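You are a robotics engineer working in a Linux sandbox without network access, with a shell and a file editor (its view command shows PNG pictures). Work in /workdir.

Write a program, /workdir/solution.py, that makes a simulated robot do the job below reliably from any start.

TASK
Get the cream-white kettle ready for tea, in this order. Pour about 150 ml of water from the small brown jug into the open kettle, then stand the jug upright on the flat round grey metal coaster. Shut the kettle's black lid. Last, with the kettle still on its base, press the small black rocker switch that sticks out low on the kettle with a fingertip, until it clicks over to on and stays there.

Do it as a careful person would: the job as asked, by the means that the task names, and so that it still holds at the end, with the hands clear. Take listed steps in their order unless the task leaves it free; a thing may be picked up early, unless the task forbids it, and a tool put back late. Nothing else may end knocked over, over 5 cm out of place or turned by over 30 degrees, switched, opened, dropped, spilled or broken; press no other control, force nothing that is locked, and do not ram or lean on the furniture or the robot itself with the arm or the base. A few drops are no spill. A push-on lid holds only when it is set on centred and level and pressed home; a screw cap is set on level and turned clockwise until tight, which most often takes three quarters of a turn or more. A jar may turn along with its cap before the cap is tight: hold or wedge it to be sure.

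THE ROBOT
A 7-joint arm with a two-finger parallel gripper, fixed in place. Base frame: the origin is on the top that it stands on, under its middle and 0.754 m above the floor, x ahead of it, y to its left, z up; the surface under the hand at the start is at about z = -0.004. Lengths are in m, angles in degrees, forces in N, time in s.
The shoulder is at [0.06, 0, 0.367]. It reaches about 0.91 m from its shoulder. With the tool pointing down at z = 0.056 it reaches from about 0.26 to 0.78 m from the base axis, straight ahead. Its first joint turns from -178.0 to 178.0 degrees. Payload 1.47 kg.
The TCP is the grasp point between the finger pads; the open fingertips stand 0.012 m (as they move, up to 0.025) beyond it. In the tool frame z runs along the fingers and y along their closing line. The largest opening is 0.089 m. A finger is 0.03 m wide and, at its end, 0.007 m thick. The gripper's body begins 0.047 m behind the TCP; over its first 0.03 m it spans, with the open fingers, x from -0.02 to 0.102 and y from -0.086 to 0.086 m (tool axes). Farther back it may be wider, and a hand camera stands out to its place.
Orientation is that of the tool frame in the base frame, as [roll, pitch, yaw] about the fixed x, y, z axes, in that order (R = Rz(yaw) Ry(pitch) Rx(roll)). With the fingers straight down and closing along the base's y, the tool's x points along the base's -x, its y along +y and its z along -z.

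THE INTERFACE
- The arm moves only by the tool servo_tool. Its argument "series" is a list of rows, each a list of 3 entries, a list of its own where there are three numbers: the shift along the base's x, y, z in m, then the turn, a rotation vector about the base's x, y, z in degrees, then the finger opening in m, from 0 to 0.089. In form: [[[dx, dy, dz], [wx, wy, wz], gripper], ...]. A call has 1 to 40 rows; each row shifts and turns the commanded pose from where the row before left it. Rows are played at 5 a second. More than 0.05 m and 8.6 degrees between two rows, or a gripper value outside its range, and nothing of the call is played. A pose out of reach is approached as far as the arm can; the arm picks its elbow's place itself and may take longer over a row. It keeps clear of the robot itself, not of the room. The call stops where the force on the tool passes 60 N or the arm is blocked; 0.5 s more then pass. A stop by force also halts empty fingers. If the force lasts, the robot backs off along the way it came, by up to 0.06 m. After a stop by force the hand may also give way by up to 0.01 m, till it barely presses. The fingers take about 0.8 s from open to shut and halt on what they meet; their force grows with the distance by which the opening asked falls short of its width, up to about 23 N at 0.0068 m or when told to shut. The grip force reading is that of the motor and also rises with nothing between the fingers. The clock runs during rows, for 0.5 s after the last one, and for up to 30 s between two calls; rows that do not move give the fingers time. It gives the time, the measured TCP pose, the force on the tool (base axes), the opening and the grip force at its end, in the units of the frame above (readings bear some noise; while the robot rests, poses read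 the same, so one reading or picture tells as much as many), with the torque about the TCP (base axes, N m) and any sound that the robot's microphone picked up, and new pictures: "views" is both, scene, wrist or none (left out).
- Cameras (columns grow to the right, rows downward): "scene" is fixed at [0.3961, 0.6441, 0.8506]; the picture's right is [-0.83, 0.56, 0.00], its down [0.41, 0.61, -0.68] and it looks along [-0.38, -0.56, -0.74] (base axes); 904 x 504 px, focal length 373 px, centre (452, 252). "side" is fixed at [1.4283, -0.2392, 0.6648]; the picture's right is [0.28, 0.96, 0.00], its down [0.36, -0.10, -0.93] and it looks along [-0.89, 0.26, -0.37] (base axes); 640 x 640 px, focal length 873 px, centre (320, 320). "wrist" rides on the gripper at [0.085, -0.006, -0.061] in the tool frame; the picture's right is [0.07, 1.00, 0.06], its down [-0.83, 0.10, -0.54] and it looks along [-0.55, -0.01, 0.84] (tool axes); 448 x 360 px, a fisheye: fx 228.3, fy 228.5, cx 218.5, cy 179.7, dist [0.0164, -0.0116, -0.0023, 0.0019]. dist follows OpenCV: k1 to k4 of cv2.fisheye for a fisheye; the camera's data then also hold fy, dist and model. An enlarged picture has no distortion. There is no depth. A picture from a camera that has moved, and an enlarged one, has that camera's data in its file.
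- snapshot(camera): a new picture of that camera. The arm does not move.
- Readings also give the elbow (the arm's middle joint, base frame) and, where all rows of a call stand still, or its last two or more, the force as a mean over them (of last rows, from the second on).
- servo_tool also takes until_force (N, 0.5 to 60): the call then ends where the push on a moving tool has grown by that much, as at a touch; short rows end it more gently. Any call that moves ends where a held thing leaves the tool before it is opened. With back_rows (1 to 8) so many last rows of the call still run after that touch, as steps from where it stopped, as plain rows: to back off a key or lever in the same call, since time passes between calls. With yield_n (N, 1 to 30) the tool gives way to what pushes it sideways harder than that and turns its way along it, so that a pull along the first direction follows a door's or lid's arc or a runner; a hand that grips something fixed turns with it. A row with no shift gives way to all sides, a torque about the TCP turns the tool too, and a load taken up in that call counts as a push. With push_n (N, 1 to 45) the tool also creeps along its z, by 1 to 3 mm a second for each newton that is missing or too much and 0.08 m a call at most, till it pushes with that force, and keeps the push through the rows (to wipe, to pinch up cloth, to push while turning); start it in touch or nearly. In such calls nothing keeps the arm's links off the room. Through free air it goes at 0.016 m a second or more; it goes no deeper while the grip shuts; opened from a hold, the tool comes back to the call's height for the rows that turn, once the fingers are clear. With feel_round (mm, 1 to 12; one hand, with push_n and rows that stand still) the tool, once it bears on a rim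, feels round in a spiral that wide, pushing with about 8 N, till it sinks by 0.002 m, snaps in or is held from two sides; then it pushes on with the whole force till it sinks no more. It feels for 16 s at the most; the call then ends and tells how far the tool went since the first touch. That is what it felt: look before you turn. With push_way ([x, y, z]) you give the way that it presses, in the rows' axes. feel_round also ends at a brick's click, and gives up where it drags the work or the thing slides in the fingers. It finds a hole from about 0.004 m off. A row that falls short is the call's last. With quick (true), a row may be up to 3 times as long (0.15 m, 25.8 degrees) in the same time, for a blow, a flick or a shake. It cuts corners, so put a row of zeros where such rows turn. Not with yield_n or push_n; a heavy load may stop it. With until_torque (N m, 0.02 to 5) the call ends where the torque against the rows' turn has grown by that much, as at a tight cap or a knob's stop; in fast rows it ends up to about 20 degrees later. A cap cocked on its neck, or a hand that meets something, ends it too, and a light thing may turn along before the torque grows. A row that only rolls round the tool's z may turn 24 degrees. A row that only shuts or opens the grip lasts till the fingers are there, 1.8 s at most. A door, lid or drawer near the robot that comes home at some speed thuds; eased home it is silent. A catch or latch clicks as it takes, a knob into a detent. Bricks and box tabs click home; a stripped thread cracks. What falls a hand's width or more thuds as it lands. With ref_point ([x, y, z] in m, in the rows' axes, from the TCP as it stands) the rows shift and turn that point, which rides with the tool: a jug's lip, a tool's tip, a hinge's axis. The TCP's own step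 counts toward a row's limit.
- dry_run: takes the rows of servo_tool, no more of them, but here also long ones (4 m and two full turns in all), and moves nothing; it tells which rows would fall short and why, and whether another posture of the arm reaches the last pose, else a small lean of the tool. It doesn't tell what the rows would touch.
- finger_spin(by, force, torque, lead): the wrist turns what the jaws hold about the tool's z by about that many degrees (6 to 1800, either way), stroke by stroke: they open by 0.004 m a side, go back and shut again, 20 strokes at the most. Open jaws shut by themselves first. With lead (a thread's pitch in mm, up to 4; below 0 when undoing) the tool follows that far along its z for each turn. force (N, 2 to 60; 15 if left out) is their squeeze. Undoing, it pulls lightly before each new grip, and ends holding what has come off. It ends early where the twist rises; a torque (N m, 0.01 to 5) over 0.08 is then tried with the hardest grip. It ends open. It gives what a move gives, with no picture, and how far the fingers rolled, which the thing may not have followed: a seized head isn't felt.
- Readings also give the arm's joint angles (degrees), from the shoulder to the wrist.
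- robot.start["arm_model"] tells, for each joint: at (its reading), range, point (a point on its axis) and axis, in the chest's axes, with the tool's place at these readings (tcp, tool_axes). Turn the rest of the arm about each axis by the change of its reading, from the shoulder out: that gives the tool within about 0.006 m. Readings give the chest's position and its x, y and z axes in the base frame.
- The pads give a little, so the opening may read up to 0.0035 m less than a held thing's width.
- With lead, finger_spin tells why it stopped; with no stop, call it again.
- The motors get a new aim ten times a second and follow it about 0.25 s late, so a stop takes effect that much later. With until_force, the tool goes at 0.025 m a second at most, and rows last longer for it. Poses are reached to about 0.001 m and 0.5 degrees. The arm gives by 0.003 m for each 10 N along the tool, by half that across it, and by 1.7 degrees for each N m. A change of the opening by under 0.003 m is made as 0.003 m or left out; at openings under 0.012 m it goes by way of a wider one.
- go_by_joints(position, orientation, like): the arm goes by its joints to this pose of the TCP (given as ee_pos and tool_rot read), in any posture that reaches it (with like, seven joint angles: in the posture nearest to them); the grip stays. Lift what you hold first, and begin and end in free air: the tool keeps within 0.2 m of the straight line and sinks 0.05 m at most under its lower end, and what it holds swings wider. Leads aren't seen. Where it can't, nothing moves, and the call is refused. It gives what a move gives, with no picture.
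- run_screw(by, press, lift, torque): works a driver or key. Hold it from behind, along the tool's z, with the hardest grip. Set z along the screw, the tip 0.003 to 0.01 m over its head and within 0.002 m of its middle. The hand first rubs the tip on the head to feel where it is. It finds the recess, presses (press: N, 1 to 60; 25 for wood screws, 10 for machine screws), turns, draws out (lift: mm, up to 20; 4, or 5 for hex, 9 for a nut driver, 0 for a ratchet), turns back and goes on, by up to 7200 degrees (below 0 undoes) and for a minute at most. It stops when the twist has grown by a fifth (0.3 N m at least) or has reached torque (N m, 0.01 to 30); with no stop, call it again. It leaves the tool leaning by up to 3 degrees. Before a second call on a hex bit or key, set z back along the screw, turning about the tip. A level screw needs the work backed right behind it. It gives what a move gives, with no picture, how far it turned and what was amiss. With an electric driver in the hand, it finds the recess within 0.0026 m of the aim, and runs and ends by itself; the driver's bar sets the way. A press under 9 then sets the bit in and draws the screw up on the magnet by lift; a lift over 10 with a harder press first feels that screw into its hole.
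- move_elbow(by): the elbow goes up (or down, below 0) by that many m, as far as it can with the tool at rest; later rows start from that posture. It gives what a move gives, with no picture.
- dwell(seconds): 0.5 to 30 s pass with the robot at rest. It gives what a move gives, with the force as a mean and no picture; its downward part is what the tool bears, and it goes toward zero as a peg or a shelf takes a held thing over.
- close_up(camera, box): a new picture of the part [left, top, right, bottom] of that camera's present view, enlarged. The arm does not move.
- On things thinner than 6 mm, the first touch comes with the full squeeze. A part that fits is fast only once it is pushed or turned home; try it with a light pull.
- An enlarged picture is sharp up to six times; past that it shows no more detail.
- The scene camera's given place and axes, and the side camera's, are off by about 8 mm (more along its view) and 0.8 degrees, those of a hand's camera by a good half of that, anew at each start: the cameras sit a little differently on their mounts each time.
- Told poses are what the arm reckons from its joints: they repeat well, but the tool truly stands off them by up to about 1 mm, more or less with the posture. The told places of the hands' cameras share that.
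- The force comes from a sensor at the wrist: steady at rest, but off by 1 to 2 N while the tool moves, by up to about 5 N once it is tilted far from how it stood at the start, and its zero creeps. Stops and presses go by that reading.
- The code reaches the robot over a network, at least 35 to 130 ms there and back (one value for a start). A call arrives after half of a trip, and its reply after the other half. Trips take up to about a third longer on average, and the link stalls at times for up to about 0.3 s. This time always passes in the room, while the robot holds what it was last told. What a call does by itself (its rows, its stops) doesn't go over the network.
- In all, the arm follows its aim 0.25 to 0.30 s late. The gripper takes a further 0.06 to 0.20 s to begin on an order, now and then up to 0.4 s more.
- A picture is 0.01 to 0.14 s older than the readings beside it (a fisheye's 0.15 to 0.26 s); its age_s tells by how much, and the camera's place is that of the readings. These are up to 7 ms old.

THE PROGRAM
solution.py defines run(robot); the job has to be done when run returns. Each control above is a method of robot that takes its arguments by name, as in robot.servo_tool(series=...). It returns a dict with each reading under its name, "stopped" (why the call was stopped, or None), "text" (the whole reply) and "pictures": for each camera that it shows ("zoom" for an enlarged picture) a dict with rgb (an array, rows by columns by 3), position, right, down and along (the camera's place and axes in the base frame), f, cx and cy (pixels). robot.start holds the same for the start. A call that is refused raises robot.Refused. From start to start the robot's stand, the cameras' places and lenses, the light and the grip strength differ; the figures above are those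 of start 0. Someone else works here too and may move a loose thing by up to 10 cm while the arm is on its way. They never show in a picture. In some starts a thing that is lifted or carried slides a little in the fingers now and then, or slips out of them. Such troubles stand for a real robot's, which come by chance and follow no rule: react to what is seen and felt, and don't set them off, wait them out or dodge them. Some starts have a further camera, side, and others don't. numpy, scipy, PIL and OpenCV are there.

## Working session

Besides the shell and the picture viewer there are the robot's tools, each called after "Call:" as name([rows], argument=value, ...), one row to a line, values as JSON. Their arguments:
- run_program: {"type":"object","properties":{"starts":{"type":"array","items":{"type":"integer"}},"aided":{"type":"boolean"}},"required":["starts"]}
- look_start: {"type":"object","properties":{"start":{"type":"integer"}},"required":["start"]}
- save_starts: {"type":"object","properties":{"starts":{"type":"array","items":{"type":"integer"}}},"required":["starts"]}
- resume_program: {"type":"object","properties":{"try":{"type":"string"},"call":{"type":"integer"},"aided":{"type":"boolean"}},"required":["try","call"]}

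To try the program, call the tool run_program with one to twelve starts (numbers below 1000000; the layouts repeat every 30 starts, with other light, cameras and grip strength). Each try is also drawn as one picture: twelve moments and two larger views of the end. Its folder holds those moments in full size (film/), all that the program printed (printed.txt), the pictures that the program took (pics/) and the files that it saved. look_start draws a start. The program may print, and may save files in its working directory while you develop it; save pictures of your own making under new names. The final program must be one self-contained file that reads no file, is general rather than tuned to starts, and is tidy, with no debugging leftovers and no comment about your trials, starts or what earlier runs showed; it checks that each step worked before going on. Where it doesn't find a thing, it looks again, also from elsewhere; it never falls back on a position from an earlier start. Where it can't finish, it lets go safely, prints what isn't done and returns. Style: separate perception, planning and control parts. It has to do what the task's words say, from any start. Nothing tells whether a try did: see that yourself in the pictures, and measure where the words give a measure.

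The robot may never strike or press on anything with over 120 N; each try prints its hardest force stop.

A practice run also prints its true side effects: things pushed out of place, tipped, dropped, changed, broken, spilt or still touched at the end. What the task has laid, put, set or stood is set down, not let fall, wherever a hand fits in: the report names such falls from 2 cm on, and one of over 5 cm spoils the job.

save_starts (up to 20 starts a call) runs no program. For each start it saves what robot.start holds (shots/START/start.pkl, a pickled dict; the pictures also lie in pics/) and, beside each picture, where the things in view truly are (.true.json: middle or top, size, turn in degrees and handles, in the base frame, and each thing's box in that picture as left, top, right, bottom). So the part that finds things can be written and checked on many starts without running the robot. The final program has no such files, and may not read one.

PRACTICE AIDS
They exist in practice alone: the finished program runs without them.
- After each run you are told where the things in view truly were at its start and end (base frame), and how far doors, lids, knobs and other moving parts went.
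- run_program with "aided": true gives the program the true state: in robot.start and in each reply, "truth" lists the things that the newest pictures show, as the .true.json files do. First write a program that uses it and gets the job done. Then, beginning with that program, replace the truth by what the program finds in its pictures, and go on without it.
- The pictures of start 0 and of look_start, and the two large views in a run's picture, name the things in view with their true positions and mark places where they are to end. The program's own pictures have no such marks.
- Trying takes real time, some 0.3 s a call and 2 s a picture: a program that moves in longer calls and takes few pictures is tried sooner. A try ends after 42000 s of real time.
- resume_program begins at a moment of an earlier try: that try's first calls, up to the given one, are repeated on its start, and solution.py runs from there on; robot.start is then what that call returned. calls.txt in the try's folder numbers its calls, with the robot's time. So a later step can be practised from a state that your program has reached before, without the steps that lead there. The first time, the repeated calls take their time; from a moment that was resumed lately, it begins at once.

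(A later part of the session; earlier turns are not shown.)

```bash
cd /workdir; tail -n 22 src/b_perc.py; cat src/c_plan.py
```

```text
        for other, (x, y, size) in zip(things, fit.x[7:].reshape(-1, 3)):
            other.foot, other.size = np.array([x, y, self.table + other.lift]), size
        if self.kettle:
            self.kettle.foot[2] = self.table
        return True

    def _adjust(self, things):
        """Fit the mount, the table's height and the things' places and sizes to all sightings."""
        def misfit(guess):
            mount, table = guess[:6], guess[6]
            parts = [mount[:3] / 0.004, mount[3:] / 0.4, [table / 0.015]]
            for thing, (x, y, size) in zip(things, guess[7:].reshape(-1, 3)):
                radius, height = size * np.array(thing.edge)
                centre = np.array([x, y, table + thing.lift + height])
                parts.append([(size - 1) / 0.01])
                parts += [0.7 * seen.misses(centre, radius, mount) for seen in thing.sightings]
            return np.concatenate(parts)

        start = [self.mount, [self.table]] + [[*thing.foot[:2], thing.size] for thing in things]
        return least_squares(misfit, np.concatenate(start), x_scale="jac")


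# ======================================================================================
# Planning
# ======================================================================================

MARGIN = 0.007
CARES = (1.0, 0.25)
LINK_RADIUS = 0.055
JOINT_SLACK, LEAST_BEND = (10, 10, 10, 3, 10, 10, 10), 18
CLUTTER_HEIGHT, FREE_AROUND = 0.26, 0.27
TRAVEL_HEIGHTS = (0.0, 0.28, 0.34, 0.40, 0.46)
GRIP_RADIUS, GRIP_HEIGHT, GRIP_LEAN = 0.039, 0.081, 5.5
HOVER = 0.03
POISED_TILT = 40.0
WEIR_TILT = 5.4

# Obstacles are posts with rounded corners: x, y, half their sides, corner radius, top.
ROBOT_STAND = [(0.0, 0.046, 0.14, 0.174, 0.0, 0.10), (0.06, 0.0, 0.0, 0.0, 0.06, 0.43),
               (-0.09, 0.17, 0.0, 0.0, 0.03, 1.5)]


def carried(pose, balls):
    return np.c_[pose.apply(balls[:, :3]), balls[:, 3]]


def jug_balls(size):
    skin = [ring(radius, height, 16) for radius, height in JUG_PROFILE]
    points = size * np.vstack(skin + [upright_curve(JUG_HANDLE, 6)])
    return np.c_[points, np.zeros(len(points))]


class Room:
    """The obstacles. The table is taken to be cluttered, except around the things at hand."""

    def __init__(self, scene, without=()):
        posts = list(ROBOT_STAND)

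        def stand(thing, shapes):
            for x, y, radius, top in shapes:
                x, y, top = thing.at([x, y, top])
                posts.append((x, y, 0.0, 0.0, radius * thing.size, top))

        if scene.kettle:
            heights = np.linspace(KETTLE_FOOT_HEIGHT, KETTLE_HEIGHT, 7)[1:]
            radii = np.linspace(KETTLE_FOOT, KETTLE_RIM, 7)[:-1]
            stand(scene.kettle, [(0, 0, radius, top) for radius, top in zip(radii, heights)]
                  + [(x, 0, 0.013, z + KETTLE_HANDLE_TUBE) for x, z in KETTLE_HANDLE[:3]]
                  + [(0, 0, BASE_RADIUS, BASE_HEIGHT), (SPOUT_REACH - 0.02, 0, 0.02, KETTLE_HEIGHT)])
        if scene.kettle and "lid" not in without:
            lid = np.vstack([ring(LID_RADIUS - 0.007, 0, 32) + [LID_RADIUS, 0, 0],
                             [KNOB_ALONG, 0, KNOB_HEIGHT - 0.007]])
            stand(scene.kettle, [(x, y, 0.007, z + 0.007)
                                 for x, y, z in lid_pose(max(scene.lid_angles)).apply(lid)])
        if scene.jug and "jug" not in without:
            stand(scene.jug, [(0, 0, 0.048, JUG_HEIGHT), (0.07, 0, 0.016, 0.1)])
        self.posts, self.table = np.array(posts), scene.table
        self.free = [thing.foot for thing in (scene.kettle, scene.jug, scene.coaster) if thing]
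        if scene.kettle:
            self.free.append(scene.kettle.at(switch_pose().p))

    def clearance(self, balls):
        """The least gap between the balls and the posts."""
        outside = np.abs(balls[:, None, :2] - self.posts[:, :2]) - self.posts[:, 2:4]
        aside = np.linalg.norm(np.maximum(outside, 0), axis=-1) - self.posts[:, 4]
        above = balls[:, None, 2] - self.posts[:, 5]
        gaps = np.hypot(np.maximum(aside, 0), np.maximum(above, 0)).min(axis=1)
        return float((gaps - balls[:, 3]).min())

    def headroom(self, balls):
        """The least gap between the balls and the table, or what may stand on it."""
        floor = np.full(len(balls), self.table + CLUTTER_HEIGHT)
        for place in self.free:
            floor[np.linalg.norm(balls[:, :2] - place[:2], axis=1) < FREE_AROUND] = self.table
        return float((balls[:, 2] - balls[:, 3] - floor).min())


class Kinematics:
    def __init__(self, start):
        model, chest = start["arm_model"], np.array(start["chest position"])
        self.zero, self.limits = np.array(model["at"]), np.array(model["range"])
        self.points, self.axes = chest + model["point"], unit(np.array(model["axis"]))
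        self.tool = Pose(chest + model["tcp"], np.array(model["tool_axes"]).T)

    def forward(self, joints):
        """The tool's pose, and a point and the axis of each joint."""
        swings = turn(self.axes * (joints - self.zero)[:, None], 1)
        link, points, axes = Pose(np.zeros(3), np.eye(3)), [], []
        for point, axis, swing in zip(self.points, self.axes, swings):
            points.append(link.apply(point))
            axes.append(link.R @ axis)
            link = link @ Pose(point - swing @ point, swing)
        return link @ self.tool, np.array(points), np.array(axes)

    def solve(self, pose, joints):
        """The joint angles that reach the pose with the least change, or None."""
        for _ in range(30):
            tool, points, axes = self.forward(joints)
            shift, twist = tool.change_to(pose)
            error = np.r_[shift, 0.3 * np.radians(twist)]
            if np.linalg.norm(error) < 0.001:
                return joints
            rates = np.vstack([np.cross(axes, tool.p - points).T, 0.3 * axes.T])
            step = np.degrees(rates.T @ np.linalg.solve(rates @ rates.T + 1e-4 * np.eye(6), error))
            joints = joints + step * min(1, 20 / np.abs(step).max())
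        return None

    def leeway(self, joints):
        """How far the joints are from their limits, as a share of how far they should be."""
        slack = np.minimum(joints - self.limits[:, 0], self.limits[:, 1] - joints)
        return min(*(slack / JOINT_SLACK), joints[3] / LEAST_BEND)

    def postures(self, pose):
        """Ways to hold the pose, from the elbow straight up to the elbow well to one side."""
        facing = bearing(pose.apply([0, 0, -0.25]) - SHOULDER)
        roll = (facing - bearing(pose.R[:, 0]) + 180) % 360 - 180
        seeds = [np.array([facing - swivel, 0, swivel, 90, 0, 80, roll])
                 for swivel in (0, 35, -35, 70, -70)]
        return [joints for joints in (self.solve(pose, seed) for seed in seeds) if joints is not None]


@dataclass
class Router:
    """Finds ways for the arm, its hand and perhaps a load, with this share of the margins."""
    kinematics: Kinematics
    hand: np.ndarray
    load: np.ndarray
    care: float

    def is_clear(self, joints, room):
        tool, points, axes = self.kinematics.forward(joints)
        hand, elbow, wrist = carried(tool, self.hand), points[3], points[5]
        upper_arm = np.linspace(points[1], points[2], 6)
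        links = np.vstack([upper_arm[-1], elbow + np.outer([-0.04, 0.04], axes[3]),
                           np.linspace(wrist - 0.33 * axes[4], wrist, 7),
                           wrist + np.outer([-0.035, 0.035], axes[5])])
        balls = np.vstack([hand, np.c_[links, np.full(len(links), LINK_RADIUS)]])
        gaps = [room.clearance(balls), room.headroom(balls), elbow[2] - SHOULDER[2] - 0.1,
                (cdist(hand[:, :3], upper_arm) - hand[:, 3:]).min() - LINK_RADIUS]
        if self.load is not None:
            gaps.append(room.clearance(carried(tool, self.load)))
        return min(min(gaps) / MARGIN, self.kinematics.leeway(joints)) > self.care

    def rehearse(self, joints, poses, room):
        """The joint angles after going straight through the poses, or None if it can't."""
        if joints is None:
            return None
        for pose in poses_along(self.kinematics.forward(joints)[0], poses, 0.025, 10):
            joints = self.kinematics.solve(pose, joints)
            if joints is None or not self.is_clear(joints, room):
                return None
        return joints

    def approaches(self, joints, here, work, room, work_room):
        """Ways up, across and down to the work's first pose, from where it can be done."""
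        floor = max(here.p[2], work[0].p[2])
        for height in sorted({max(height, floor) for height in TRAVEL_HEIGHTS}):
            way = [here.raised_to(height), work[0].raised_to(height), work[0]]
            if self.rehearse(self.rehearse(joints, way, room), work[1:], work_room) is not None:
                yield way

    def change_of_posture(self, joints, here, work, room, work_room):
        """A pose to rise to, one high above the work, and joint angles that suit it; or None."""
        high, above = (pose.raised_to(TRAVEL_HEIGHTS[-1]) for pose in (here, work[0]))
        lenient = replace(self, care=CARES[-1])
        for goal in self.kinematics.postures(above):
            if not any(self.approaches(goal, above, work, room, work_room)):
                continue
            for roll, outward in product((0, 60, -60), (0, -0.1, 0.1, 0.2)):
                start = Pose(high.p + outward * heading(bearing(high.p - SHOULDER)),
                             turn(UP, roll) @ high.R)
                risen = lenient.rehearse(joints, [start], room)
                if risen is not None and all(lenient.is_clear(between, room)
                                             for between in np.linspace(risen, goal, 15)):
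                    return start, above, goal
        return None


def hand_axes(yaw, lean=0.0):
    """Fingers down and the camera toward the yaw; a lean swings the fingertips that way."""
    return turn(UP, yaw) @ turn([0, -1, 0], lean) @ np.diag([1.0, -1.0, -1.0])


def viewpoints(place, height, slant, yaw):
    """Poses from which the hand's camera sees a place; with a slant, it stands beyond it."""
    for swing in (0, 30, -30, 60, -60, 180):
        eye = place + height * (UP + np.tan(np.radians(slant)) * heading(yaw + swing))
        axes = hand_axes(yaw + swing, max(0, 12 - slant))
        yield Pose(eye - axes @ HAND_CAMERA, axes)


@dataclass
class Grasp:
    """A pinch on the jug's neck from above, so far round from its handle, the camera on one side.

    The fingers lean a little, so that the outer one lies along the jug's shoulder.
    """
    angle: float
    side: int

    def tool_pose(self, jug):
        way = jug.yaw + self.angle
        return Pose(jug.at(heading(self.angle) * GRIP_RADIUS + GRIP_HEIGHT * UP),
                    turn(heading(way - 90), GRIP_LEAN) @ hand_axes(way + 90 * self.side))


GRASPS = [Grasp(-side * angle, side)
          for side in (-1, 1) for angle in (60, -60, 95, -95, 130, -130)]


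@dataclass
class Hold:
    """The jug in the hand: its pose in the tool's frame, as it is and as it looks."""
    grasp: Grasp
    pose: Pose
    seen: Pose

    @property
    def slide(self):
        return self.pose.inverse().p[2] - GRIP_HEIGHT

    def standing(self, foot, yaw):
        """The tool's pose when the jug stands upright there."""
        return Pose(foot, turn(UP, yaw)) @ self.pose.inverse()

    def pouring(self, kettle, way, tilt):
        """The tool's pose when the jug leans so far, its lip over the kettle's mouth."""
        toward = heading(kettle.yaw + way)
        over = np.interp(tilt, [0, 30, 50, 60, 75, 90], [0.135, 0.11, 0.072, 0.058, 0.038, 0.03])
        target = kettle.at([0.018, 0, KETTLE_HEIGHT + 0.002 + over]) - 0.008 * toward
        lip = JUG_HEIGHT * UP - JUG_RIM * heading(self.grasp.angle)
        axes = turn(np.cross(UP, toward), tilt) @ turn(UP, kettle.yaw + way - bearing(lip))
        return Pose(target - axes @ lip, axes) @ self.pose.inverse()


def picking(grasp, jug):
    """The hold that a grasp gives, and the poses before, at and after it."""
    at = grasp.tool_pose(jug)
    held = at.inverse() @ jug.pose
    return Hold(grasp, held, held), [at.shifted(0.08 * UP), at, at.shifted(HOVER * UP)]


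def pouring_ways(grasp):
    """Directions to pour in, from the spout's: across the kettle, past its open lid."""
    return [way * grasp.side for way in (90, 105, 75, -90, -105)]


def tilt_that_leaves(volume, size):
    """The tilt after which so much stays in the jug; water has to stand over the lip to run."""
    def excess(tilt):
        kept = max(jug_content(level, tilt) for level in np.linspace(0.08, JUG_HEIGHT, 16))
        return kept * size ** 3 - volume

    return WEIR_TILT + (brentq(excess, 5, 95) if excess(95) < 0 else 95)


def standing_yaws(jug):
    return jug.yaw + np.array([0, -30, 30, -60, 60, -90, 90, -135, 135])


def lid_sweep(kettle, yaw):
    """Poses in which the shut fingers come down behind the lid's knob and push it over."""
    axes, ahead = hand_axes(kettle.yaw + yaw), heading(kettle.yaw)
    front = np.abs(ahead @ axes)[:2] @ FINGERTIP[:2]
    arc = [Pose(kettle.at(lid_pose(angle).apply([0.068, 0, 0.027])) - front * ahead
                + UP * (FINGERTIP[2] - np.interp(angle, [25, 55], [-0.008, 0.007])), axes)
           for angle in np.linspace(LID_OPEN, 25, 12)]
    behind = arc[0].shifted(-0.015 * ahead)
    return [behind.shifted(0.07 * UP), behind] + arc


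def lid_press(kettle, yaw):
    """The pose in which the shut fingers touch the knob of the shut lid."""
    knob = kettle.at(lid_pose(0).apply([KNOB_ALONG, 0, KNOB_HEIGHT]))
    return Pose(knob + FINGERTIP[2] * UP, hand_axes(kettle.yaw + yaw))


def switch_touch(kettle, axes):
    """The pose in which the lowest part of the fingertip touches the switch's paddle."""
    corners = np.array(list(product((-1, 1), (-1, 1), (1,)))) * FINGERTIP @ axes.T
    lowest = np.average(corners, axis=0, weights=np.exp(-corners[:, 2] / 0.003))
    lowest[2] = corners[:, 2].min()
    paddle = switch_pose().apply([np.mean(SWITCH_PADDLE[0]) + 0.002, 0, max(SWITCH_PADDLE[2])])
    return Pose(kettle.at(paddle) - lowest, axes)


def switch_stroke(kettle, axes):
    """Poses from a look at the paddle, along the fingers to just over it, and through it."""
    touch = switch_touch(kettle, axes)
    return [touch.shifted(0.025 * UP - 0.04 * axes[:, 2]), touch.shifted(0.012 * UP),
            touch.shifted(-0.012 * UP)]


def switch_attitudes(kettle, room):
    """The tool's axes for pressing the switch: roomy ones first, and of those the upright."""
    outward, hand, rated = kettle.yaw + SWITCH_BEARING, hand_balls(0), []
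    for lean, way, yaw in product(range(10, 60, 8), range(-90, 91, 10), range(0, 360, 15)):
        axes = turn(heading(outward + way + 90), lean) @ hand_axes(outward + yaw)
        balls = carried(switch_stroke(kettle, axes)[-1], hand)
        gap = min(room.clearance(balls[2:]), room.clearance(balls[:2]) + 0.01,
                  room.headroom(balls[2:]))
        if gap > CARES[-1] * MARGIN:
            rated.append((min(gap, 0.024) - 0.0001 * lean, axes))
    return [axes for _, axes in sorted(rated, key=lambda entry: -entry[0])]
```

```bash
cd /workdir; cat src/d_ctrl.py; cat dev/z_log.py; cat dev/ed.py; cat dev/S.py
```

```text
# ======================================================================================
# Control
# ======================================================================================

WANTED, SHORT_BY, OVER_BY = 150.0, 22.0, 35.0
AJAR, PINCHED = 0.04, 0.01
FIRM_SLIDE = 0.014
CENTRED = 0.013
POURING_ROWS = 9
LID_FORCES = (10, 20, 32, 46)
SWITCH_FORCE, SWITCH_TRAVEL = 44, 0.016
ATTEMPTS, SEARCHES = 5, 2

# Paces: the longest shift and the widest turn of one row.
BRISK, CARRYING, STEADY = (0.035, 8), (0.026, 8), (0.015, 4)
GENTLE, CREEP = (0.005, 2), (0.002, 1)


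class Trouble(Exception):
    """A step went wrong, and has to be begun anew or given up."""


class Missing(Trouble):
    """A thing is nowhere to be seen."""


class Arm:
    """The robot's controls, in terms of poses."""

    def __init__(self, robot):
        self.robot, self.reading = robot, robot.start
        self.opening, self.clicks = WIDE_OPEN, 0

    @property
    def pose(self):
        axes = Rotation.from_euler("xyz", self.reading["tool_rot"], degrees=True).as_matrix()
        return Pose(np.array(self.reading["ee_pos"]), axes)

    @property
    def joints(self):
        return np.array(self.reading["joint angles"])

    @property
    def width(self):
        return self.reading["gripper_width"]

    @property
    def upward_force(self):
        return self.reading["contact_force"][2]

    def _take(self, reply):
        """Keep a move's readings, and tell whether it was stopped."""
        self.reading = reply
        self.clicks += "click" in str(reply.get("heard"))
        if "out of reach" in reply["text"]:
            raise Trouble("a pose was out of reach")
        return bool(reply["stopped"])

    def _rows(self, poses):
        changes = [a.change_to(b) for a, b in zip([self.pose, *poses], poses)]
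        return [[shift.tolist(), twist.tolist(), self.opening] for shift, twist in changes]

    def reaches(self, poses):
        return "fall short" not in self.robot.dry_run(series=self._rows(poses))["text"]

    def feel(self, poses, pace, force=None):
        """Go through the poses; tell whether something, or this much force, stopped the arm."""
        rows = self._rows(poses_along(self.pose, poses, *pace))
        guard = {"until_force": force} if force else {}
        return any(self._take(self.robot.servo_tool(series=rows[first:first + 40], **guard))
                   for first in range(0, len(rows), 40))

    def move(self, poses, pace, force=None):
        if self.feel(poses, pace, force):
            raise Trouble(f"the arm {self.reading['stopped']}")

    def rise(self, by):
        """Go straight up, and on again if a thing that has left the fingers stops the move."""
        goal = self.pose.shifted(by * UP)
        if self.feel([goal], STEADY):
            self.feel([goal], STEADY)

    def swing(self, start, goal, joints):
        """Go to the start, and from there by the joints; tell whether the robot would."""
        self.move([start], BRISK)
        angles = Rotation.from_matrix(goal.R).as_euler("xyz", degrees=True)
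        try:
            reply = self.robot.go_by_joints(position=goal.p.tolist(), orientation=angles.tolist(),
                                            like=joints.tolist())
        except self.robot.Refused:
            return False
        if self._take(reply):
            raise Trouble(f"the arm {reply['stopped']}")
        return True

    def grip(self, opening):
        if opening != self.opening:
            self.opening = opening
            self._take(self.robot.servo_tool(series=[[[0, 0, 0], [0, 0, 0], opening]] * 2))

    def picture(self):
        """A picture of the hand's camera, once the arm has come to rest."""
        self._take(self.robot.dwell(seconds=0.5))
        return self.robot.snapshot(camera="wrist")["pictures"]["wrist"]

    def close_up(self, box):
        return self.robot.close_up(camera="wrist", box=box)["pictures"]["zoom"]


class Job:
    """The steps of the job. Each begins by looking, so that it can be begun again."""

    def __init__(self, robot):
        self.arm, self.scene, self.kinematics = Arm(robot), Scene(), Kinematics(robot.start)
        self.first_views = [View(picture) for picture in robot.start["pictures"].values()]
        self.finders = [self.find_kettle, self.find_coaster, self.find_jug]
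        self.kettle_views, self.water_views = [], []
        self.hold = None
        self.water_at_first = None
        self.flaws = []

    # ---- getting about

    def travel(self, works, touching=None):
        """Go to where the first feasible of the (choice, poses) begins; return its choice."""
        arm, gone = self.arm, ["jug"] if self.hold else []
        hand = hand_balls(max(arm.opening, arm.width))
        load = carried(self.hold.pose, jug_balls(self.scene.jug.size)) if self.hold else None
        rooms = Room(self.scene, gone), Room(self.scene, gone + [touching])
        swings = 0 if self.hold else 3
        for care, (choice, work) in product(CARES, works):
            router = Router(self.kinematics, hand, load, care)
            if self.go_straight(router, work, rooms):
                return choice
            change = swings and router.change_of_posture(arm.joints, arm.pose, work, *rooms)
            if change:
                swings -= 1
                if arm.swing(*change) and self.go_straight(router, work, rooms):
                    return choice
        raise Trouble("the arm has no clear way there")

    def go_straight(self, router, work, rooms):
        for way in router.approaches(self.arm.joints, self.arm.pose, work, *rooms):
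            if self.arm.reaches(way + work[1:]):
                self.arm.move(way, CARRYING if self.hold else BRISK)
                return True
        return False

    # ---- looking

    def look(self):
        view = View(self.arm.picture(), self.arm.pose.R, self.scene.mount)
        for *centre, radius in carried(self.arm.pose, hand_balls(self.arm.width)[:6]):
            view.disregard(np.array(centre), radius)
        return view

    def look_at(self, place, height, slant, swing=0):
        poses = viewpoints(place, height, slant, bearing(place - SHOULDER) + swing)
        self.travel((pose, [pose]) for pose in poses)
        return self.look()

    def find(self, finders, near):
        """Look over the table, there and then elsewhere, till each finder has its thing."""
        near = np.array([near[0], near[1], self.scene.table])
        under_shoulder = SHOULDER * [1, 1, 0] + self.scene.table * UP
        places = [near, *(near + ring(0.16, 0, 4)),
                  *(under_shoulder + 0.38 * heading(np.array([0, -45, 45, -90, 90])))]
        for place in filter(within_reach, places):
            try:
                overview = self.look_at(place, 0.55, -4)
                finders = [finder for finder in finders if not finder(overview, place)]
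            except Trouble:
                continue
            if not finders:
                return
        raise Missing("a thing was not found")

    def find_kettle(self, overview, middle):
        return any(self.study_kettle(guess, [overview]) for lid in self.scene.lid_angles
                   for guess in find_kettles([overview], middle, 0.45, lid)[:2])

    def study_kettle(self, guess, views):
        """See from close by whether the kettle is there, and just how it stands."""
        views = views + [self.look_at(guess.foot, 0.48, 12)]
        fits = [(fit_kettle(views, guess, lid), lid) for lid in self.scene.lid_angles]
        kettle, lid = max(fits, key=lambda fit: kettle_likeness(views[-1], *fit))
        found = kettle_likeness(views[-1], kettle, lid) > 0.45
        if found:
            self.scene.kettle, self.kettle_views = kettle, views
        return found

    def find_coaster(self, overview, middle):
        scene = self.scene
        if scene.coaster and coaster_shows(self.look_at(scene.coaster.foot, 0.3, 20), scene.coaster):
            return True
        place = find_coaster([overview], middle, 0.42, [scene.kettle] if scene.kettle else [])
        if place is None:
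            return False
        coaster = RoundThing(place, edge=(COASTER_RADIUS, COASTER_HEIGHT))
        found = (scene.confirm(coaster, sight_coaster(overview, place)) and scene.confirm(
            coaster, sight_coaster(self.look_at(coaster.foot, 0.44, 12), coaster.foot)))
        if found:
            scene.coaster = coaster
        return found

    def find_jug(self, overview, middle):
        scene, place = self.scene, find_jug([overview], middle, 0.3)
        if place is None or not scene.kettle:
            return False
        on_coaster = scene.coaster and np.linalg.norm(place - scene.coaster.foot) < COASTER_RADIUS
        jug = RoundThing(place, lift=COASTER_HEIGHT if on_coaster else 0.0)
        return scene.confirm(jug, sight_jug_rim(overview, place)) and self.study_jug(jug)

    def study_jug(self, jug):
        """Look into the jug from three sides, which tells its place, handle and water."""
        self.scene.jug, self.water_views = jug, []
        for height, slant, swing in ((0.26, 15, 0), (0.28, -14, 90), (0.27, 14, 90)):
            view = self.look_at(jug.foot, height, slant, swing)
            if not self.scene.confirm(jug, sight_jug_rim(view, jug.foot)):
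                return False
            mouth = view.box(jug.at(ring(1.3 * JUG_RIM, JUG_HEIGHT)))
            self.water_views.append(view.enlarged(self.arm.close_up(mouth)))
        jug.yaw = find_handle([rim.view for rim in jug.sightings], jug)
        return True

    def water_in_jug(self):
        jug = self.scene.jug
        levels = [water_level(view, jug) for view in self.water_views]
        levels = np.array([level for level in levels if level is not None])
        agreeing = levels[np.abs(levels - np.median(levels)) < 0.003] if len(levels) else []
        if len(agreeing) < 2:
            raise Trouble("the water in the jug could not be made out")
        return jug_content(np.mean(agreeing)) * jug.size ** 3

    # ---- handling the jug

    def pick_up_jug(self, errands):
        """Take the jug by a grasp that suits one of errands(hold), each a list of poses."""
        arm, jug = self.arm, self.scene.jug
        room, balls = Room(self.scene, ["jug"]), jug_balls(jug.size)

        def works():
            for grasp in GRASPS:
                hold, poses = picking(grasp, jug)
                for errand in errands(hold):
                    swept = np.vstack([carried(pose @ hold.pose, balls) for pose in errand])
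                    if room.clearance(swept) > 1.5 * MARGIN:
                        yield grasp, poses + [poses[-1].raised_to(errand[0].p[2])] + errand

        arm.grip(AJAR)
        grasp = self.travel(works(), touching="jug")
        if not self.scene.confirm(jug, sight_jug_rim(self.look(), jug.foot)):
            raise Trouble("the jug isn't where it was")
        jug.yaw = find_handle([rim.view for rim in jug.sightings], jug)
        hold, (above, at, _) = picking(grasp, jug)
        arm.move([above, at.shifted(0.06 * UP)], STEADY)
        arm.move([at], GENTLE, force=5)
        arm.grip(0.0)
        hold.seen = fit_held_jug(self.look(), arm.pose, hold.pose, jug.size)
        if (hold.seen is None or np.linalg.norm(hold.seen.p - hold.pose.p) > 0.009
                or abs(arm.width - PINCHED) > 0.004):
            raise Trouble("the fingers didn't shut on the jug as they should")
        self.hold = hold
        arm.move([arm.pose.shifted(HOVER * UP)], GENTLE)
        self.check_hold(FIRM_SLIDE)

    def check_hold(self, most_slide=np.inf):
        """See how the jug has slid in the fingers, and allow for that. Returns the view."""
        hold, view = self.hold, self.look()
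        seen = fit_held_jug(view, self.arm.pose, hold.seen, self.scene.jug.size)
        if seen is not None:
            hold.pose, hold.seen = seen @ hold.seen.inverse() @ hold.pose, seen
        if seen is None or hold.slide > most_slide:
            raise Trouble("the jug has slipped")
        return view

    def carry_jug_over(self, foot):
        """Bring the jug to hover upright over a place; return how it is turned there."""
        poses = ((yaw, self.hold.standing(foot, yaw)) for yaw in standing_yaws(self.scene.jug))
        return self.travel((yaw, [pose.shifted(HOVER * UP), pose]) for yaw, pose in poses)

    def set_jug_down(self, foot, yaw):
        """Lower the hovering jug till it stands, let go, and note where it is."""
        standing = self.hold.standing(foot, yaw)
        self.arm.move([standing.shifted(0.01 * UP)], GENTLE)
        if not self.arm.feel([standing.shifted(-0.012 * UP)], CREEP, force=3.5):
            raise Trouble("the jug met nothing to stand on")
        self.scene.jug = RoundThing(foot, yaw, self.scene.jug.size,
                                    lift=foot[2] - self.scene.table)
        self.release()

    def release(self):
        self.arm.grip(AJAR)
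        self.hold = None
        self.arm.rise(0.08)

    def tip_jug(self, tilt):
        """Fetch the jug, tip it so far over the kettle and bring it upright again."""
        arm, scene = self.arm, self.scene

        def arc(hold, way, first, last, count=7):
            return [hold.pouring(scene.kettle, way, t) for t in np.linspace(first, last, count)]

        self.pick_up_jug(lambda hold: [arc(hold, way, 0, tilt) for way in pouring_ways(hold.grasp)])
        hold = self.hold
        way = self.travel((way, arc(hold, way, 0, tilt)) for way in pouring_ways(hold.grasp))
        if not base_shows(self.check_hold(FIRM_SLIDE), scene.kettle):
            raise Trouble("the kettle isn't where it was")
        try:
            arm.move(arc(hold, way, 0, POISED_TILT), CARRYING)
            self.check_hold(FIRM_SLIDE)
            down = arc(hold, way, POISED_TILT, tilt, POURING_ROWS)
            arm.move(down + down[-1:] * POURING_ROWS + down[::-1], CARRYING)
        finally:
            leaning = np.degrees(np.arccos(min((arm.pose @ hold.pose).R[2, 2], 1)))
            arm.move(arc(hold, way, leaning, 0), CARRYING)
        self.check_hold()

    def put_jug_on_coaster(self):
        """Stand the held jug on the coaster, and look into it there."""
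        scene, top = self.scene, self.scene.coaster.at(COASTER_HEIGHT * UP)
        yaw = self.carry_jug_over(top)
        if not coaster_shows(self.check_hold(), scene.coaster):
            raise Trouble("the coaster isn't where it was")
        self.set_jug_down(top, yaw)
        if not self.study_jug(scene.jug):
            raise Trouble("the jug isn't where it was stood")

    def free_hand(self):
        """Stand down whatever is held, and take the hand up and away."""
        arm, scene = self.arm, self.scene
        if self.hold and arm.width > 0.002:
            try:
                if arm.pose.p[2] > self.hold.standing(scene.jug.foot, 0).p[2] + 0.3 * HOVER:
                    self.carry_jug_over(scene.jug.foot)
            finally:
                arm.feel([arm.pose.shifted((scene.table - arm.pose.p[2]) * UP)], CREEP, force=3.5)
                self.release()
        elif scene.jug and np.linalg.norm(arm.pose.p - scene.jug.at(GRIP_HEIGHT * UP)) < 0.075:
            arm.grip(AJAR)
        self.hold = None
        arm.rise(float(np.clip(TRAVEL_HEIGHTS[-1] - arm.pose.p[2], 0, 0.1)))

    # ---- the steps

    def survey(self):
        """Find the things that the rest of the job needs."""
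        ahead, jug = np.array([0.4, 0.0, 0.0]), self.scene.jug
        near = jug.foot if jug else find_jug(self.first_views, 0.5 * ahead, 0.8)
        self.find(self.finders, ahead if near is None else near)

    def pour_water(self):
        """Pour by the jug's tilt, then read off its level what has left it."""
        water = self.water_in_jug()
        self.water_at_first = self.water_at_first or water
        to_stay = self.water_at_first - WANTED
        for steeper in (0, 1, 2.5, 4):
            if water < to_stay + SHORT_BY:
                break
            self.tip_jug(tilt_that_leaves(to_stay, self.scene.jug.size) + steeper)
            self.put_jug_on_coaster()
            water = self.water_in_jug()
        poured = self.water_at_first - water
        print(f"Poured about {poured:.0f} ml.")
        if abs(poured - WANTED) > OVER_BY:
            self.flaws.append(f"pour about {WANTED:.0f} ml (it was {poured:.0f} ml)")

    def stand_jug_on_coaster(self):
        """A pour ends with the jug on the coaster; after a mishap, it has to be taken there."""
        scene = self.scene
        if scene.jug_to_coaster() > CENTRED:
            self.pick_up_jug(lambda hold: [[hold.standing(scene.coaster.at(height * UP), yaw)
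                                            for height in (0.22, 0)]
                                           for yaw in standing_yaws(scene.jug)])
            self.put_jug_on_coaster()
        if scene.jug_to_coaster() > CENTRED:
            raise Trouble("the jug doesn't stand on the middle of the coaster")
        self.finders = [self.find_kettle]

    def shut_lid(self):
        """Push the lid over by its knob, then press the knob till the catch takes."""
        arm, scene = self.arm, self.scene
        if not self.study_kettle(scene.kettle, self.kettle_views):
            raise Trouble("the kettle isn't where it was")
        arm.grip(0.0)
        yaw = self.travel(((yaw, lid_sweep(scene.kettle, yaw) + [lid_press(scene.kettle, yaw)])
                           for yaw in (0, 30, -30, 60, -60, 90, -90)), touching="lid")
        sweep, touch = lid_sweep(scene.kettle, yaw), lid_press(scene.kettle, yaw)
        clicks, unloaded, scene.lid_angles = arm.clicks, arm.upward_force, (LID_OPEN, 0)
        arm.move(sweep[1:2], GENTLE, force=6)
        arm.move(sweep[2:] + [touch.shifted(0.018 * UP)], GENTLE, force=12)
        for force in LID_FORCES:
            missing = force - (arm.upward_force - unloaded)
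            if missing > 2 and arm.clicks == clicks:
                arm.feel([touch.shifted(-0.025 * UP)], CREEP, missing)
        pressed_home = arm.upward_force - unloaded > 35 and arm.pose.p[2] < touch.p[2] + 0.008
        arm.rise(0.05)
        if arm.clicks == clicks and not pressed_home:
            raise Trouble("the lid didn't click home")
        scene.lid_angles = (0,)

    def press_switch(self):
        """Press the paddle bit by bit till it clicks. If it stays on, it can't click again."""
        arm, scene = self.arm, self.scene
        arm.grip(0.0)
        axes = self.travel((axes, switch_stroke(scene.kettle, axes))
                           for axes in switch_attitudes(scene.kettle, Room(scene)))
        lookout, view = arm.pose, self.look()
        if kettle_likeness(view, scene.kettle, 0) < 0.1:
            raise Trouble("the kettle isn't where it was")
        touch = switch_touch(fit_switch(view, scene.kettle), axes)
        over, clicks, unloaded = touch.shifted(0.012 * UP), arm.clicks, arm.upward_force
        arm.move([over], GENTLE, force=6)
        arm.feel([touch.shifted(-0.004 * UP)], CREEP, force=6)
        while (arm.clicks == clicks and arm.upward_force - unloaded < SWITCH_FORCE
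               and arm.pose.p[2] > touch.p[2] - SWITCH_TRAVEL):
            arm.move([arm.pose.shifted(-0.0018 * UP)], CREEP)
        pressed, clicked = arm.pose, arm.clicks > clicks
        arm.move([over], GENTLE)
        clicks = arm.clicks
        arm.feel([pressed], CREEP, force=6)
        gave_way = arm.pose.p[2] < pressed.p[2] + 0.004
        arm.move([over, lookout], STEADY)
        if not (clicked and gave_way) or arm.clicks > clicks:
            raise Trouble("the switch didn't click over and stay on")
        arm.rise(0.1)


def persevere(job, step):
    """Try a step, looking things over anew after a mishap. Tells whether it got done."""
    mishaps, troubles = (Trouble, job.arm.robot.Refused), []
    while len(troubles) < ATTEMPTS and troubles.count(Missing) < SEARCHES:
        try:
            if troubles or not job.scene.jug:
                job.survey()
            step()
            return True
        except mishaps as mishap:
            troubles.append(type(mishap))
            print(f"Mishap: {mishap}.")
        try:
            job.free_hand()
        except mishaps as mishap:
            print(f"While letting go: {mishap}.")
    return False


def run(robot):
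    job = Job(robot)
    steps = {"pour the water": job.pour_water,
             "stand the jug on the coaster": job.stand_jug_on_coaster,
             "shut the lid": job.shut_lid,
             "press the switch": job.press_switch}
    undone = list(steps)
    while undone and persevere(job, steps[undone[0]]):
        undone.pop(0)
    print("Not done: " + "; ".join(job.flaws + undone) if job.flaws or undone else "All done.")


import pickle as _pk, time as _time, traceback as _tb
DBG=[]; ZOOM=False
_run=run
def run(robot):
    out=open('dev.txt','w'); T={}; n=[0]; st={}
    np.set_printoptions(precision=1,suppress=True,linewidth=220)
    def P(*a): print(f"{st['job'].arm.reading['clock'] if 'job' in st else 0:6.1f}",*a,file=out,flush=True)
    def tr(r):
        for t in r.get('truth') or []: T[t['name']]=t
    tr(robot.start); _pk.dump(robot.start,open('start.pk','wb'))
    class R:
        start=robot.start; Refused=robot.Refused
        def __getattr__(s,k):
            def f(**kw):
                t=_time.time()
                try: r=getattr(robot,k)(**kw)
                except robot.Refused as e: P('REFUSED',k,e); raise
                tr(r)
                if k=='dry_run':
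                    if 'short' in r['text']: P('  dry',r['text'])
                elif k=='snapshot':
                    a=st['job'].arm; who=[f.name for f in _tb.extract_stack() if f.name not in('look','look_at','picture','f','g')][-1]
                    z=None
                    if who=='study_jug' and ZOOM:
                        j=st['job'].scene.jug; u=View(r['pictures']['wrist'],a.pose.R,st['job'].scene.mount).project(j.foot+ring(.06,JUG_HEIGHT))
                        try: z=robot.close_up(camera='wrist',box=np.clip(np.r_[u.min(0),u.max(0)],0,[448,360]*2).astype(int).tolist())['pictures']['zoom']
                        except robot.Refused as e: P('zoom refused',e)
                    _pk.dump(dict(zoom=z,pic=r['pictures']['wrist'],truth=dict(T),p=a.pose.p,R=a.pose.R,w=a.width,mount=st['job'].scene.mount.copy()),open(f'{n[0]:02d}_{who}.pkl','wb')); P('  pic',n[0],who); n[0]+=1
                elif k=='close_up': _pk.dump(r['pictures']['zoom'],open(f'{n[0]-1:02d}_zoom.pk','wb'))
                elif k=='dwell':
                    if st['job'].hold: P('   dwell',r['contact_force'],r['ft_torque'])
                else: P('  ',k[:5],len(kw.get('series',[])),kw.get('until_force',''),r['ee_pos'],np.array(r['joint angles']).round().astype(int),r['contact_force'],r['gripper_width'],r.get('heard',''),(r['stopped'] or '')[:70],f'[{_time.time()-t:.0f}s]')
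                return r
            return f
    def errs():
        sc=st['job'].scene; o=[]
        for nm,th,off,dy in(('stoneware jug',sc.jug,.0185,0),('kettle',sc.kettle,.0315,180),('coaster',sc.coaster,0,0)):
            if th and nm in T:
                t=T[nm]; e=(th.foot-(np.array(t['centre'])-off*heading(t['yaw'])))[:2]*1e3
                o.append(f"{nm[-6:]} {e} {(th.yaw-t['yaw']-dy+180)%360-180:.1f}" if off else f'coaster {e}')
        if 'coaster' in T: o.append(f"table {(sc.table-T['coaster']['foot_top_z'][0])*1e3:.1f}")
        return ' '.join(o)+f" size {sc.jug.size if sc.jug else 0:.3f} z {sc.table*1e3:.1f} mount {sc.mount[:3]*1e3} {sc.mount[3:]}"
    def short(v):
        if isinstance(v,Sighting): return f'share {v.share:.2f} r {v.radius*1e3:.1f}'
        if isinstance(v,Pose): return f'{v.p*1e3} lean {np.degrees(np.arcsin(v.R[1,2])):.1f}'
        if isinstance(v,(float,np.floating)): return f'{v:.4f}'
        if isinstance(v,(list,View)): return ''
        return str(v)[:90].replace('\n','')
    def wrap(f,name,e=False):
        def g(*a,**k):
            if a and isinstance(a[0],Job): st['job']=a[0]
            DBG[:]=[]; t=_time.process_time()
            try: v=f(*a,**k)
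            except Trouble as x: P(name,'TROUBLE',x); raise
            P(name,short(v),errs() if e else [round(float(d),3) for d in DBG],f'({_time.process_time()-t:.1f})'); return v
        return g
    G=globals()
    for nm in 'sight_jug_rim sight_coaster coaster_shows base_shows water_level fit_held_jug kettle_likeness find_kettles tilt_that_leaves'.split(): G[nm]=wrap(G[nm],nm)
    for nm in 'survey study_jug study_kettle pick_up_jug stand_jug_on_coaster shut_lid press_switch'.split(): setattr(Job,nm,wrap(getattr(Job,nm),nm,True))
    for nm in 'travel water_in_jug free_hand'.split(): setattr(Job,nm,wrap(getattr(Job,nm),nm))
    _run(R())
A='/workdir/src/a_head.py'; B='/workdir/src/b_perc.py'; C='/workdir/src/c_plan.py'; D='/workdir/src/d_ctrl.py'
def sub(f,a,b):
    s=open(f).read(); assert s.count(a)==1,(f,a,s.count(a)); open(f,'w').write(s.replace(a,b))
def between(f,a,b,new):
    s=open(f).read(); i=s.index(a); j=s.index(b,i) if b else len(s); open(f,'w').write(s[:i]+new+s[j:])
DBG=[]
import glob,pickle,time,sys
for _f in sorted(glob.glob('/workdir/src/[a-e]_*.py')): exec(compile(open(_f).read(),_f,'exec'))
from base import things
from common import load
np.set_printoptions(precision=1,suppress=True,linewidth=200)
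def pk(d,tag): return pickle.load(open(sorted(glob.glob(f'{d}/*_{tag}.pkl'))[0],'rb'))
def wrap(a): return (a+180)%360-180
def mkview(x,mount):
    v=View(x['pic'],x['R'],mount)
    for *c,r in carried(Pose(x['p'],x['R']),hand_balls(x.get('w',.089))[:6]): v.disregard(np.array(c),r)
    return v
def true_scene(T):
    jo,jy,ko,ky,co=things(T); sc=Scene(); sc.table=ko[2]; sc.jug=RoundThing(jo,jy); sc.kettle=Thing(ko,ky+180); sc.coaster=RoundThing(np.r_[co[:2],ko[2]],edge=(COASTER_RADIUS,COASTER_HEIGHT)); return sc
def calib(d):
    sc=true_scene(pk(d,'pre')['truth'])
    def V(tag,w=.089): return mkview(dict(pk(d,tag),w=w),sc.mount)
    for tag in('survey','coaster'): sc.confirm(sc.coaster,sight_coaster(V(tag),sc.coaster.foot))
    for tag in('survey','jug1','jug2','pre'): sc.confirm(sc.jug,sight_jug_rim(V(tag),sc.jug.foot))
    return V,sc
def dots(im,v,P,col,s):
    for u in (v.project(P)+.5)*s-.5: cv2.circle(im,tuple(np.round(u*16).astype(int)),20,col,-1,cv2.LINE_AA,4)
def big(v,s): return cv2.resize(v.picture['rgb'][...,::-1],None,fx=s,fy=s,interpolation=cv2.INTER_CUBIC)
def old(x,m):
    p=x['pic']; return np.r_[m[:3],x['R'].T@np.column_stack([p[k] for k in("right","down","along")])@m[3:]]
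```

```bash
cd /workdir; cp -r src dev/src_v3; ls runs | tail -30; ls runs/012* | head -60; cat dev/q9.py dev/q10.py dev/q4.py dev/wt.py
```

```text
010_start12
010_start14
010_start2
010_start30
010_start5
010_start7
011_start1
011_start11
011_start12
011_start13
011_start19
011_start2
011_start21
011_start28
011_start3
011_start30
011_start4
011_start5
012_start41
012_start43
012_start45
012_start47
012_start49
012_start51
012_start53
012_start56
012_start58
012_start61
012_start63
012_start66
runs/012_start41:
00_find.pkl
01_study_kettle.pkl
02_find_coaster.pkl
03_study_jug.pkl
03_zoom.pk
04_study_jug.pkl
04_zoom.pk
05_study_jug.pkl
05_zoom.pk
06_pick_up_jug.pkl
07_pick_up_jug.pkl
08_check_hold.pkl
09_check_hold.pkl
10_check_hold.pkl
11_check_hold.pkl
12_check_hold.pkl
13_study_jug.pkl
13_zoom.pk
14_study_jug.pkl
14_zoom.pk
15_study_jug.pkl
15_zoom.pk
16_study_kettle.pkl
17_press_switch.pkl
calls.txt
dev.txt
film
film.png
pics
printed.txt
solution.py
start.pk

runs/012_start43:
00_find.pkl
01_study_kettle.pkl
02_find_coaster.pkl
03_study_jug.pkl
03_zoom.pk
04_study_jug.pkl
04_zoom.pk
05_study_jug.pkl
05_zoom.pk
06_pick_up_jug.pkl
07_pick_up_jug.pkl
08_check_hold.pkl
09_check_hold.pkl
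10_check_hold.pkl
11_check_hold.pkl
12_check_hold.pkl
13_study_jug.pkl
13_zoom.pk
14_study_jug.pkl
14_zoom.pk
15_study_jug.pkl
15_zoom.pk
16_study_kettle.pkl
17_press_switch.pkl
calls.txt
from S import *
out=[]
for f in sorted(glob.glob('../shots/*/start.pkl'))+sorted(glob.glob('../runs/012*/start.pk')):
    st=pickle.load(open(f,'rb')); tool=Pose(np.array(st['ee_pos']),Rotation.from_euler('xyz',st['tool_rot'],degrees=True).as_matrix())
    v=View(st['pictures']['wrist'],tool.R); cam=tool.inverse()@v.camera(); o=[]
    for side in(-1,1):
        held=picking(Grasp(-side*60,side),Thing(np.zeros(3)))[0].pose
        eye=(tool@held).inverse().apply(v.camera().p); sp=heading(bearing(eye)+np.linspace(-50,50,60)); u=v.project((tool@held).apply(sp*(JUG_RIM-JUG_WALL)+JUG_HEIGHT*UP))
        o+=[np.median(u[:,1]),100*np.mean((u[:,1]<352)&(u[:,0]>4)&(u[:,0]<444))]
    out.append((o[0],f.split('/')[-2],np.array(o).round(),cam.p*1e3,np.degrees(np.arcsin(cam.R[:2,2])),v.picture['f']))
out.sort(key=lambda e:e[0])
for e in out[:3]+out[-12:]: print(*e[1:])
print(len(out),np.mean([e[0] for e in out]),np.std([e[0] for e in out]),np.std([e[3] for e in out],0),np.mean([e[3] for e in out],0))
from S import *
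ims=[]
for s,n in((41,'07'),(41,'11'),(56,'07'),(58,'10')):
    x=pickle.load(open(glob.glob(f'../runs/012_start{s}/{n}_*.pkl')[0],'rb')); v=mkview(x,x['mount']); tool=Pose(x['p'],x['R'])
    held=picking(Grasp(60,-1),Thing(np.zeros(3)))[0].pose; h,sh=trace_held_jug(v,tool,held,.993); print(sh,x['mount']*1e3,v.picture['cy'],v.picture['rgb'].shape)
    eye=(tool@h).inverse().apply(v.camera().p); sp=heading(bearing(eye)+np.linspace(-50,50,30)); im=big(v,2)
    P=(tool@h).apply(.993*(sp*(JUG_RIM-JUG_WALL)+JUG_HEIGHT*UP)); dots(im,v,P,(0,255,0),2); ims.append(im); print(np.median(v.project(P)[:,1]))
cv2.imwrite('v.png',np.vstack([np.hstack(ims[:2]),np.hstack(ims[2:])]))
from S import *
rng=np.random.default_rng(0)
def base_share(view,kettle):
    spokes=heading(bearing(view.camera().p-kettle.foot)+np.linspace(-55,55,30))
    light=view.sample(view.light,kettle.foot+BASE_HEIGHT*UP+spokes*(BASE_RADIUS+np.linspace(-.012,.008,11))[:,None,None])
    table,body=(view.sample(view.light,kettle.foot+r*spokes+h*UP) for r,h in((BASE_RADIUS+.018,0),(KETTLE_FOOT-.012,.065)))
    return np.mean(light.min(axis=0)<0.6*np.minimum(table,body))
fs=[sorted(glob.glob(d+'/*check_hold.pkl'))[1:2] for d in sorted(glob.glob('../runs/011*'))]+[sorted(glob.glob(d+'/*press_switch.pkl'))[:5:2] for d in sorted(glob.glob('../runs/0*'))]
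for f in sum(fs,[]):
    x=pickle.load(open(f,'rb')); v=mkview(x,x['mount']); k=true_scene(x['truth']).kettle
    o=[]
    for r in(0,.006,.02,.03,.05):
        e=[base_share(v,Thing(k.foot+d)) for d in ring(r,0,12)]; o.append(f'{min(e):.2f}-{max(e):.2f}')
    print(f[8:30],*o)
# poured amounts by weight, from the logs
import re,sys,glob,numpy as np
def weights(d):
    segs=[[]]; zero=[[]]; L=open(d+'/dev.txt').read().split('\n'); ev=[]
    for l in L:
        m=re.search(r'servo (\d+) (\S*) \[([^\]]*)\] \[[^\]]*\] \[([^\]]*)\] (\S+)',l)
        if m: ev.append((int(m[1]),m[2],float(m[3].split(',')[2]),float(m[4].split(',')[2]),float(m[5])))
        m=re.search(r'dwell \[([^\]]*)\]',l)
        if m: ev.append((0,'',ev[-1][2],float(m[1].split(',')[2]),ev[-1][4]))
    pours=[i for i,e in enumerate(ev) if e[0]>=27 and e[2]>.25 and .005<e[4]<.02 and ev[i-1][2]>.25]
    for i,(n,u,z,f,w) in enumerate(ev):
        if i in pours: segs.append([]); zero.append([]); continue
        if i+1 in pours or i+2 in pours or u: continue
        if .005<w<.02 and f<-1.5: segs[-1].append(f)
        elif w>.03: zero[-1].append(f)
    return [np.mean(s) for s in segs],[len(s) for s in segs],[np.mean(z[-12:] if k==0 else z[:12]) for k,z in enumerate(zero)]
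if __name__=='__main__':
  A=[]
  for d in sorted(glob.glob(sys.argv[1])):
    w,n,z=weights(d)
    if len(w)>1:
        a=(np.array(w[1:])-w[0])/9.81e-3; b=a-(np.array(z[1:])-z[0])/9.81e-3; A.append((a[0],b[0])); print(d,n,a.round(),b.round(),np.round(z,2))
  print(np.mean(A,0),np.std(A,0)/np.sqrt(len(A)))
```

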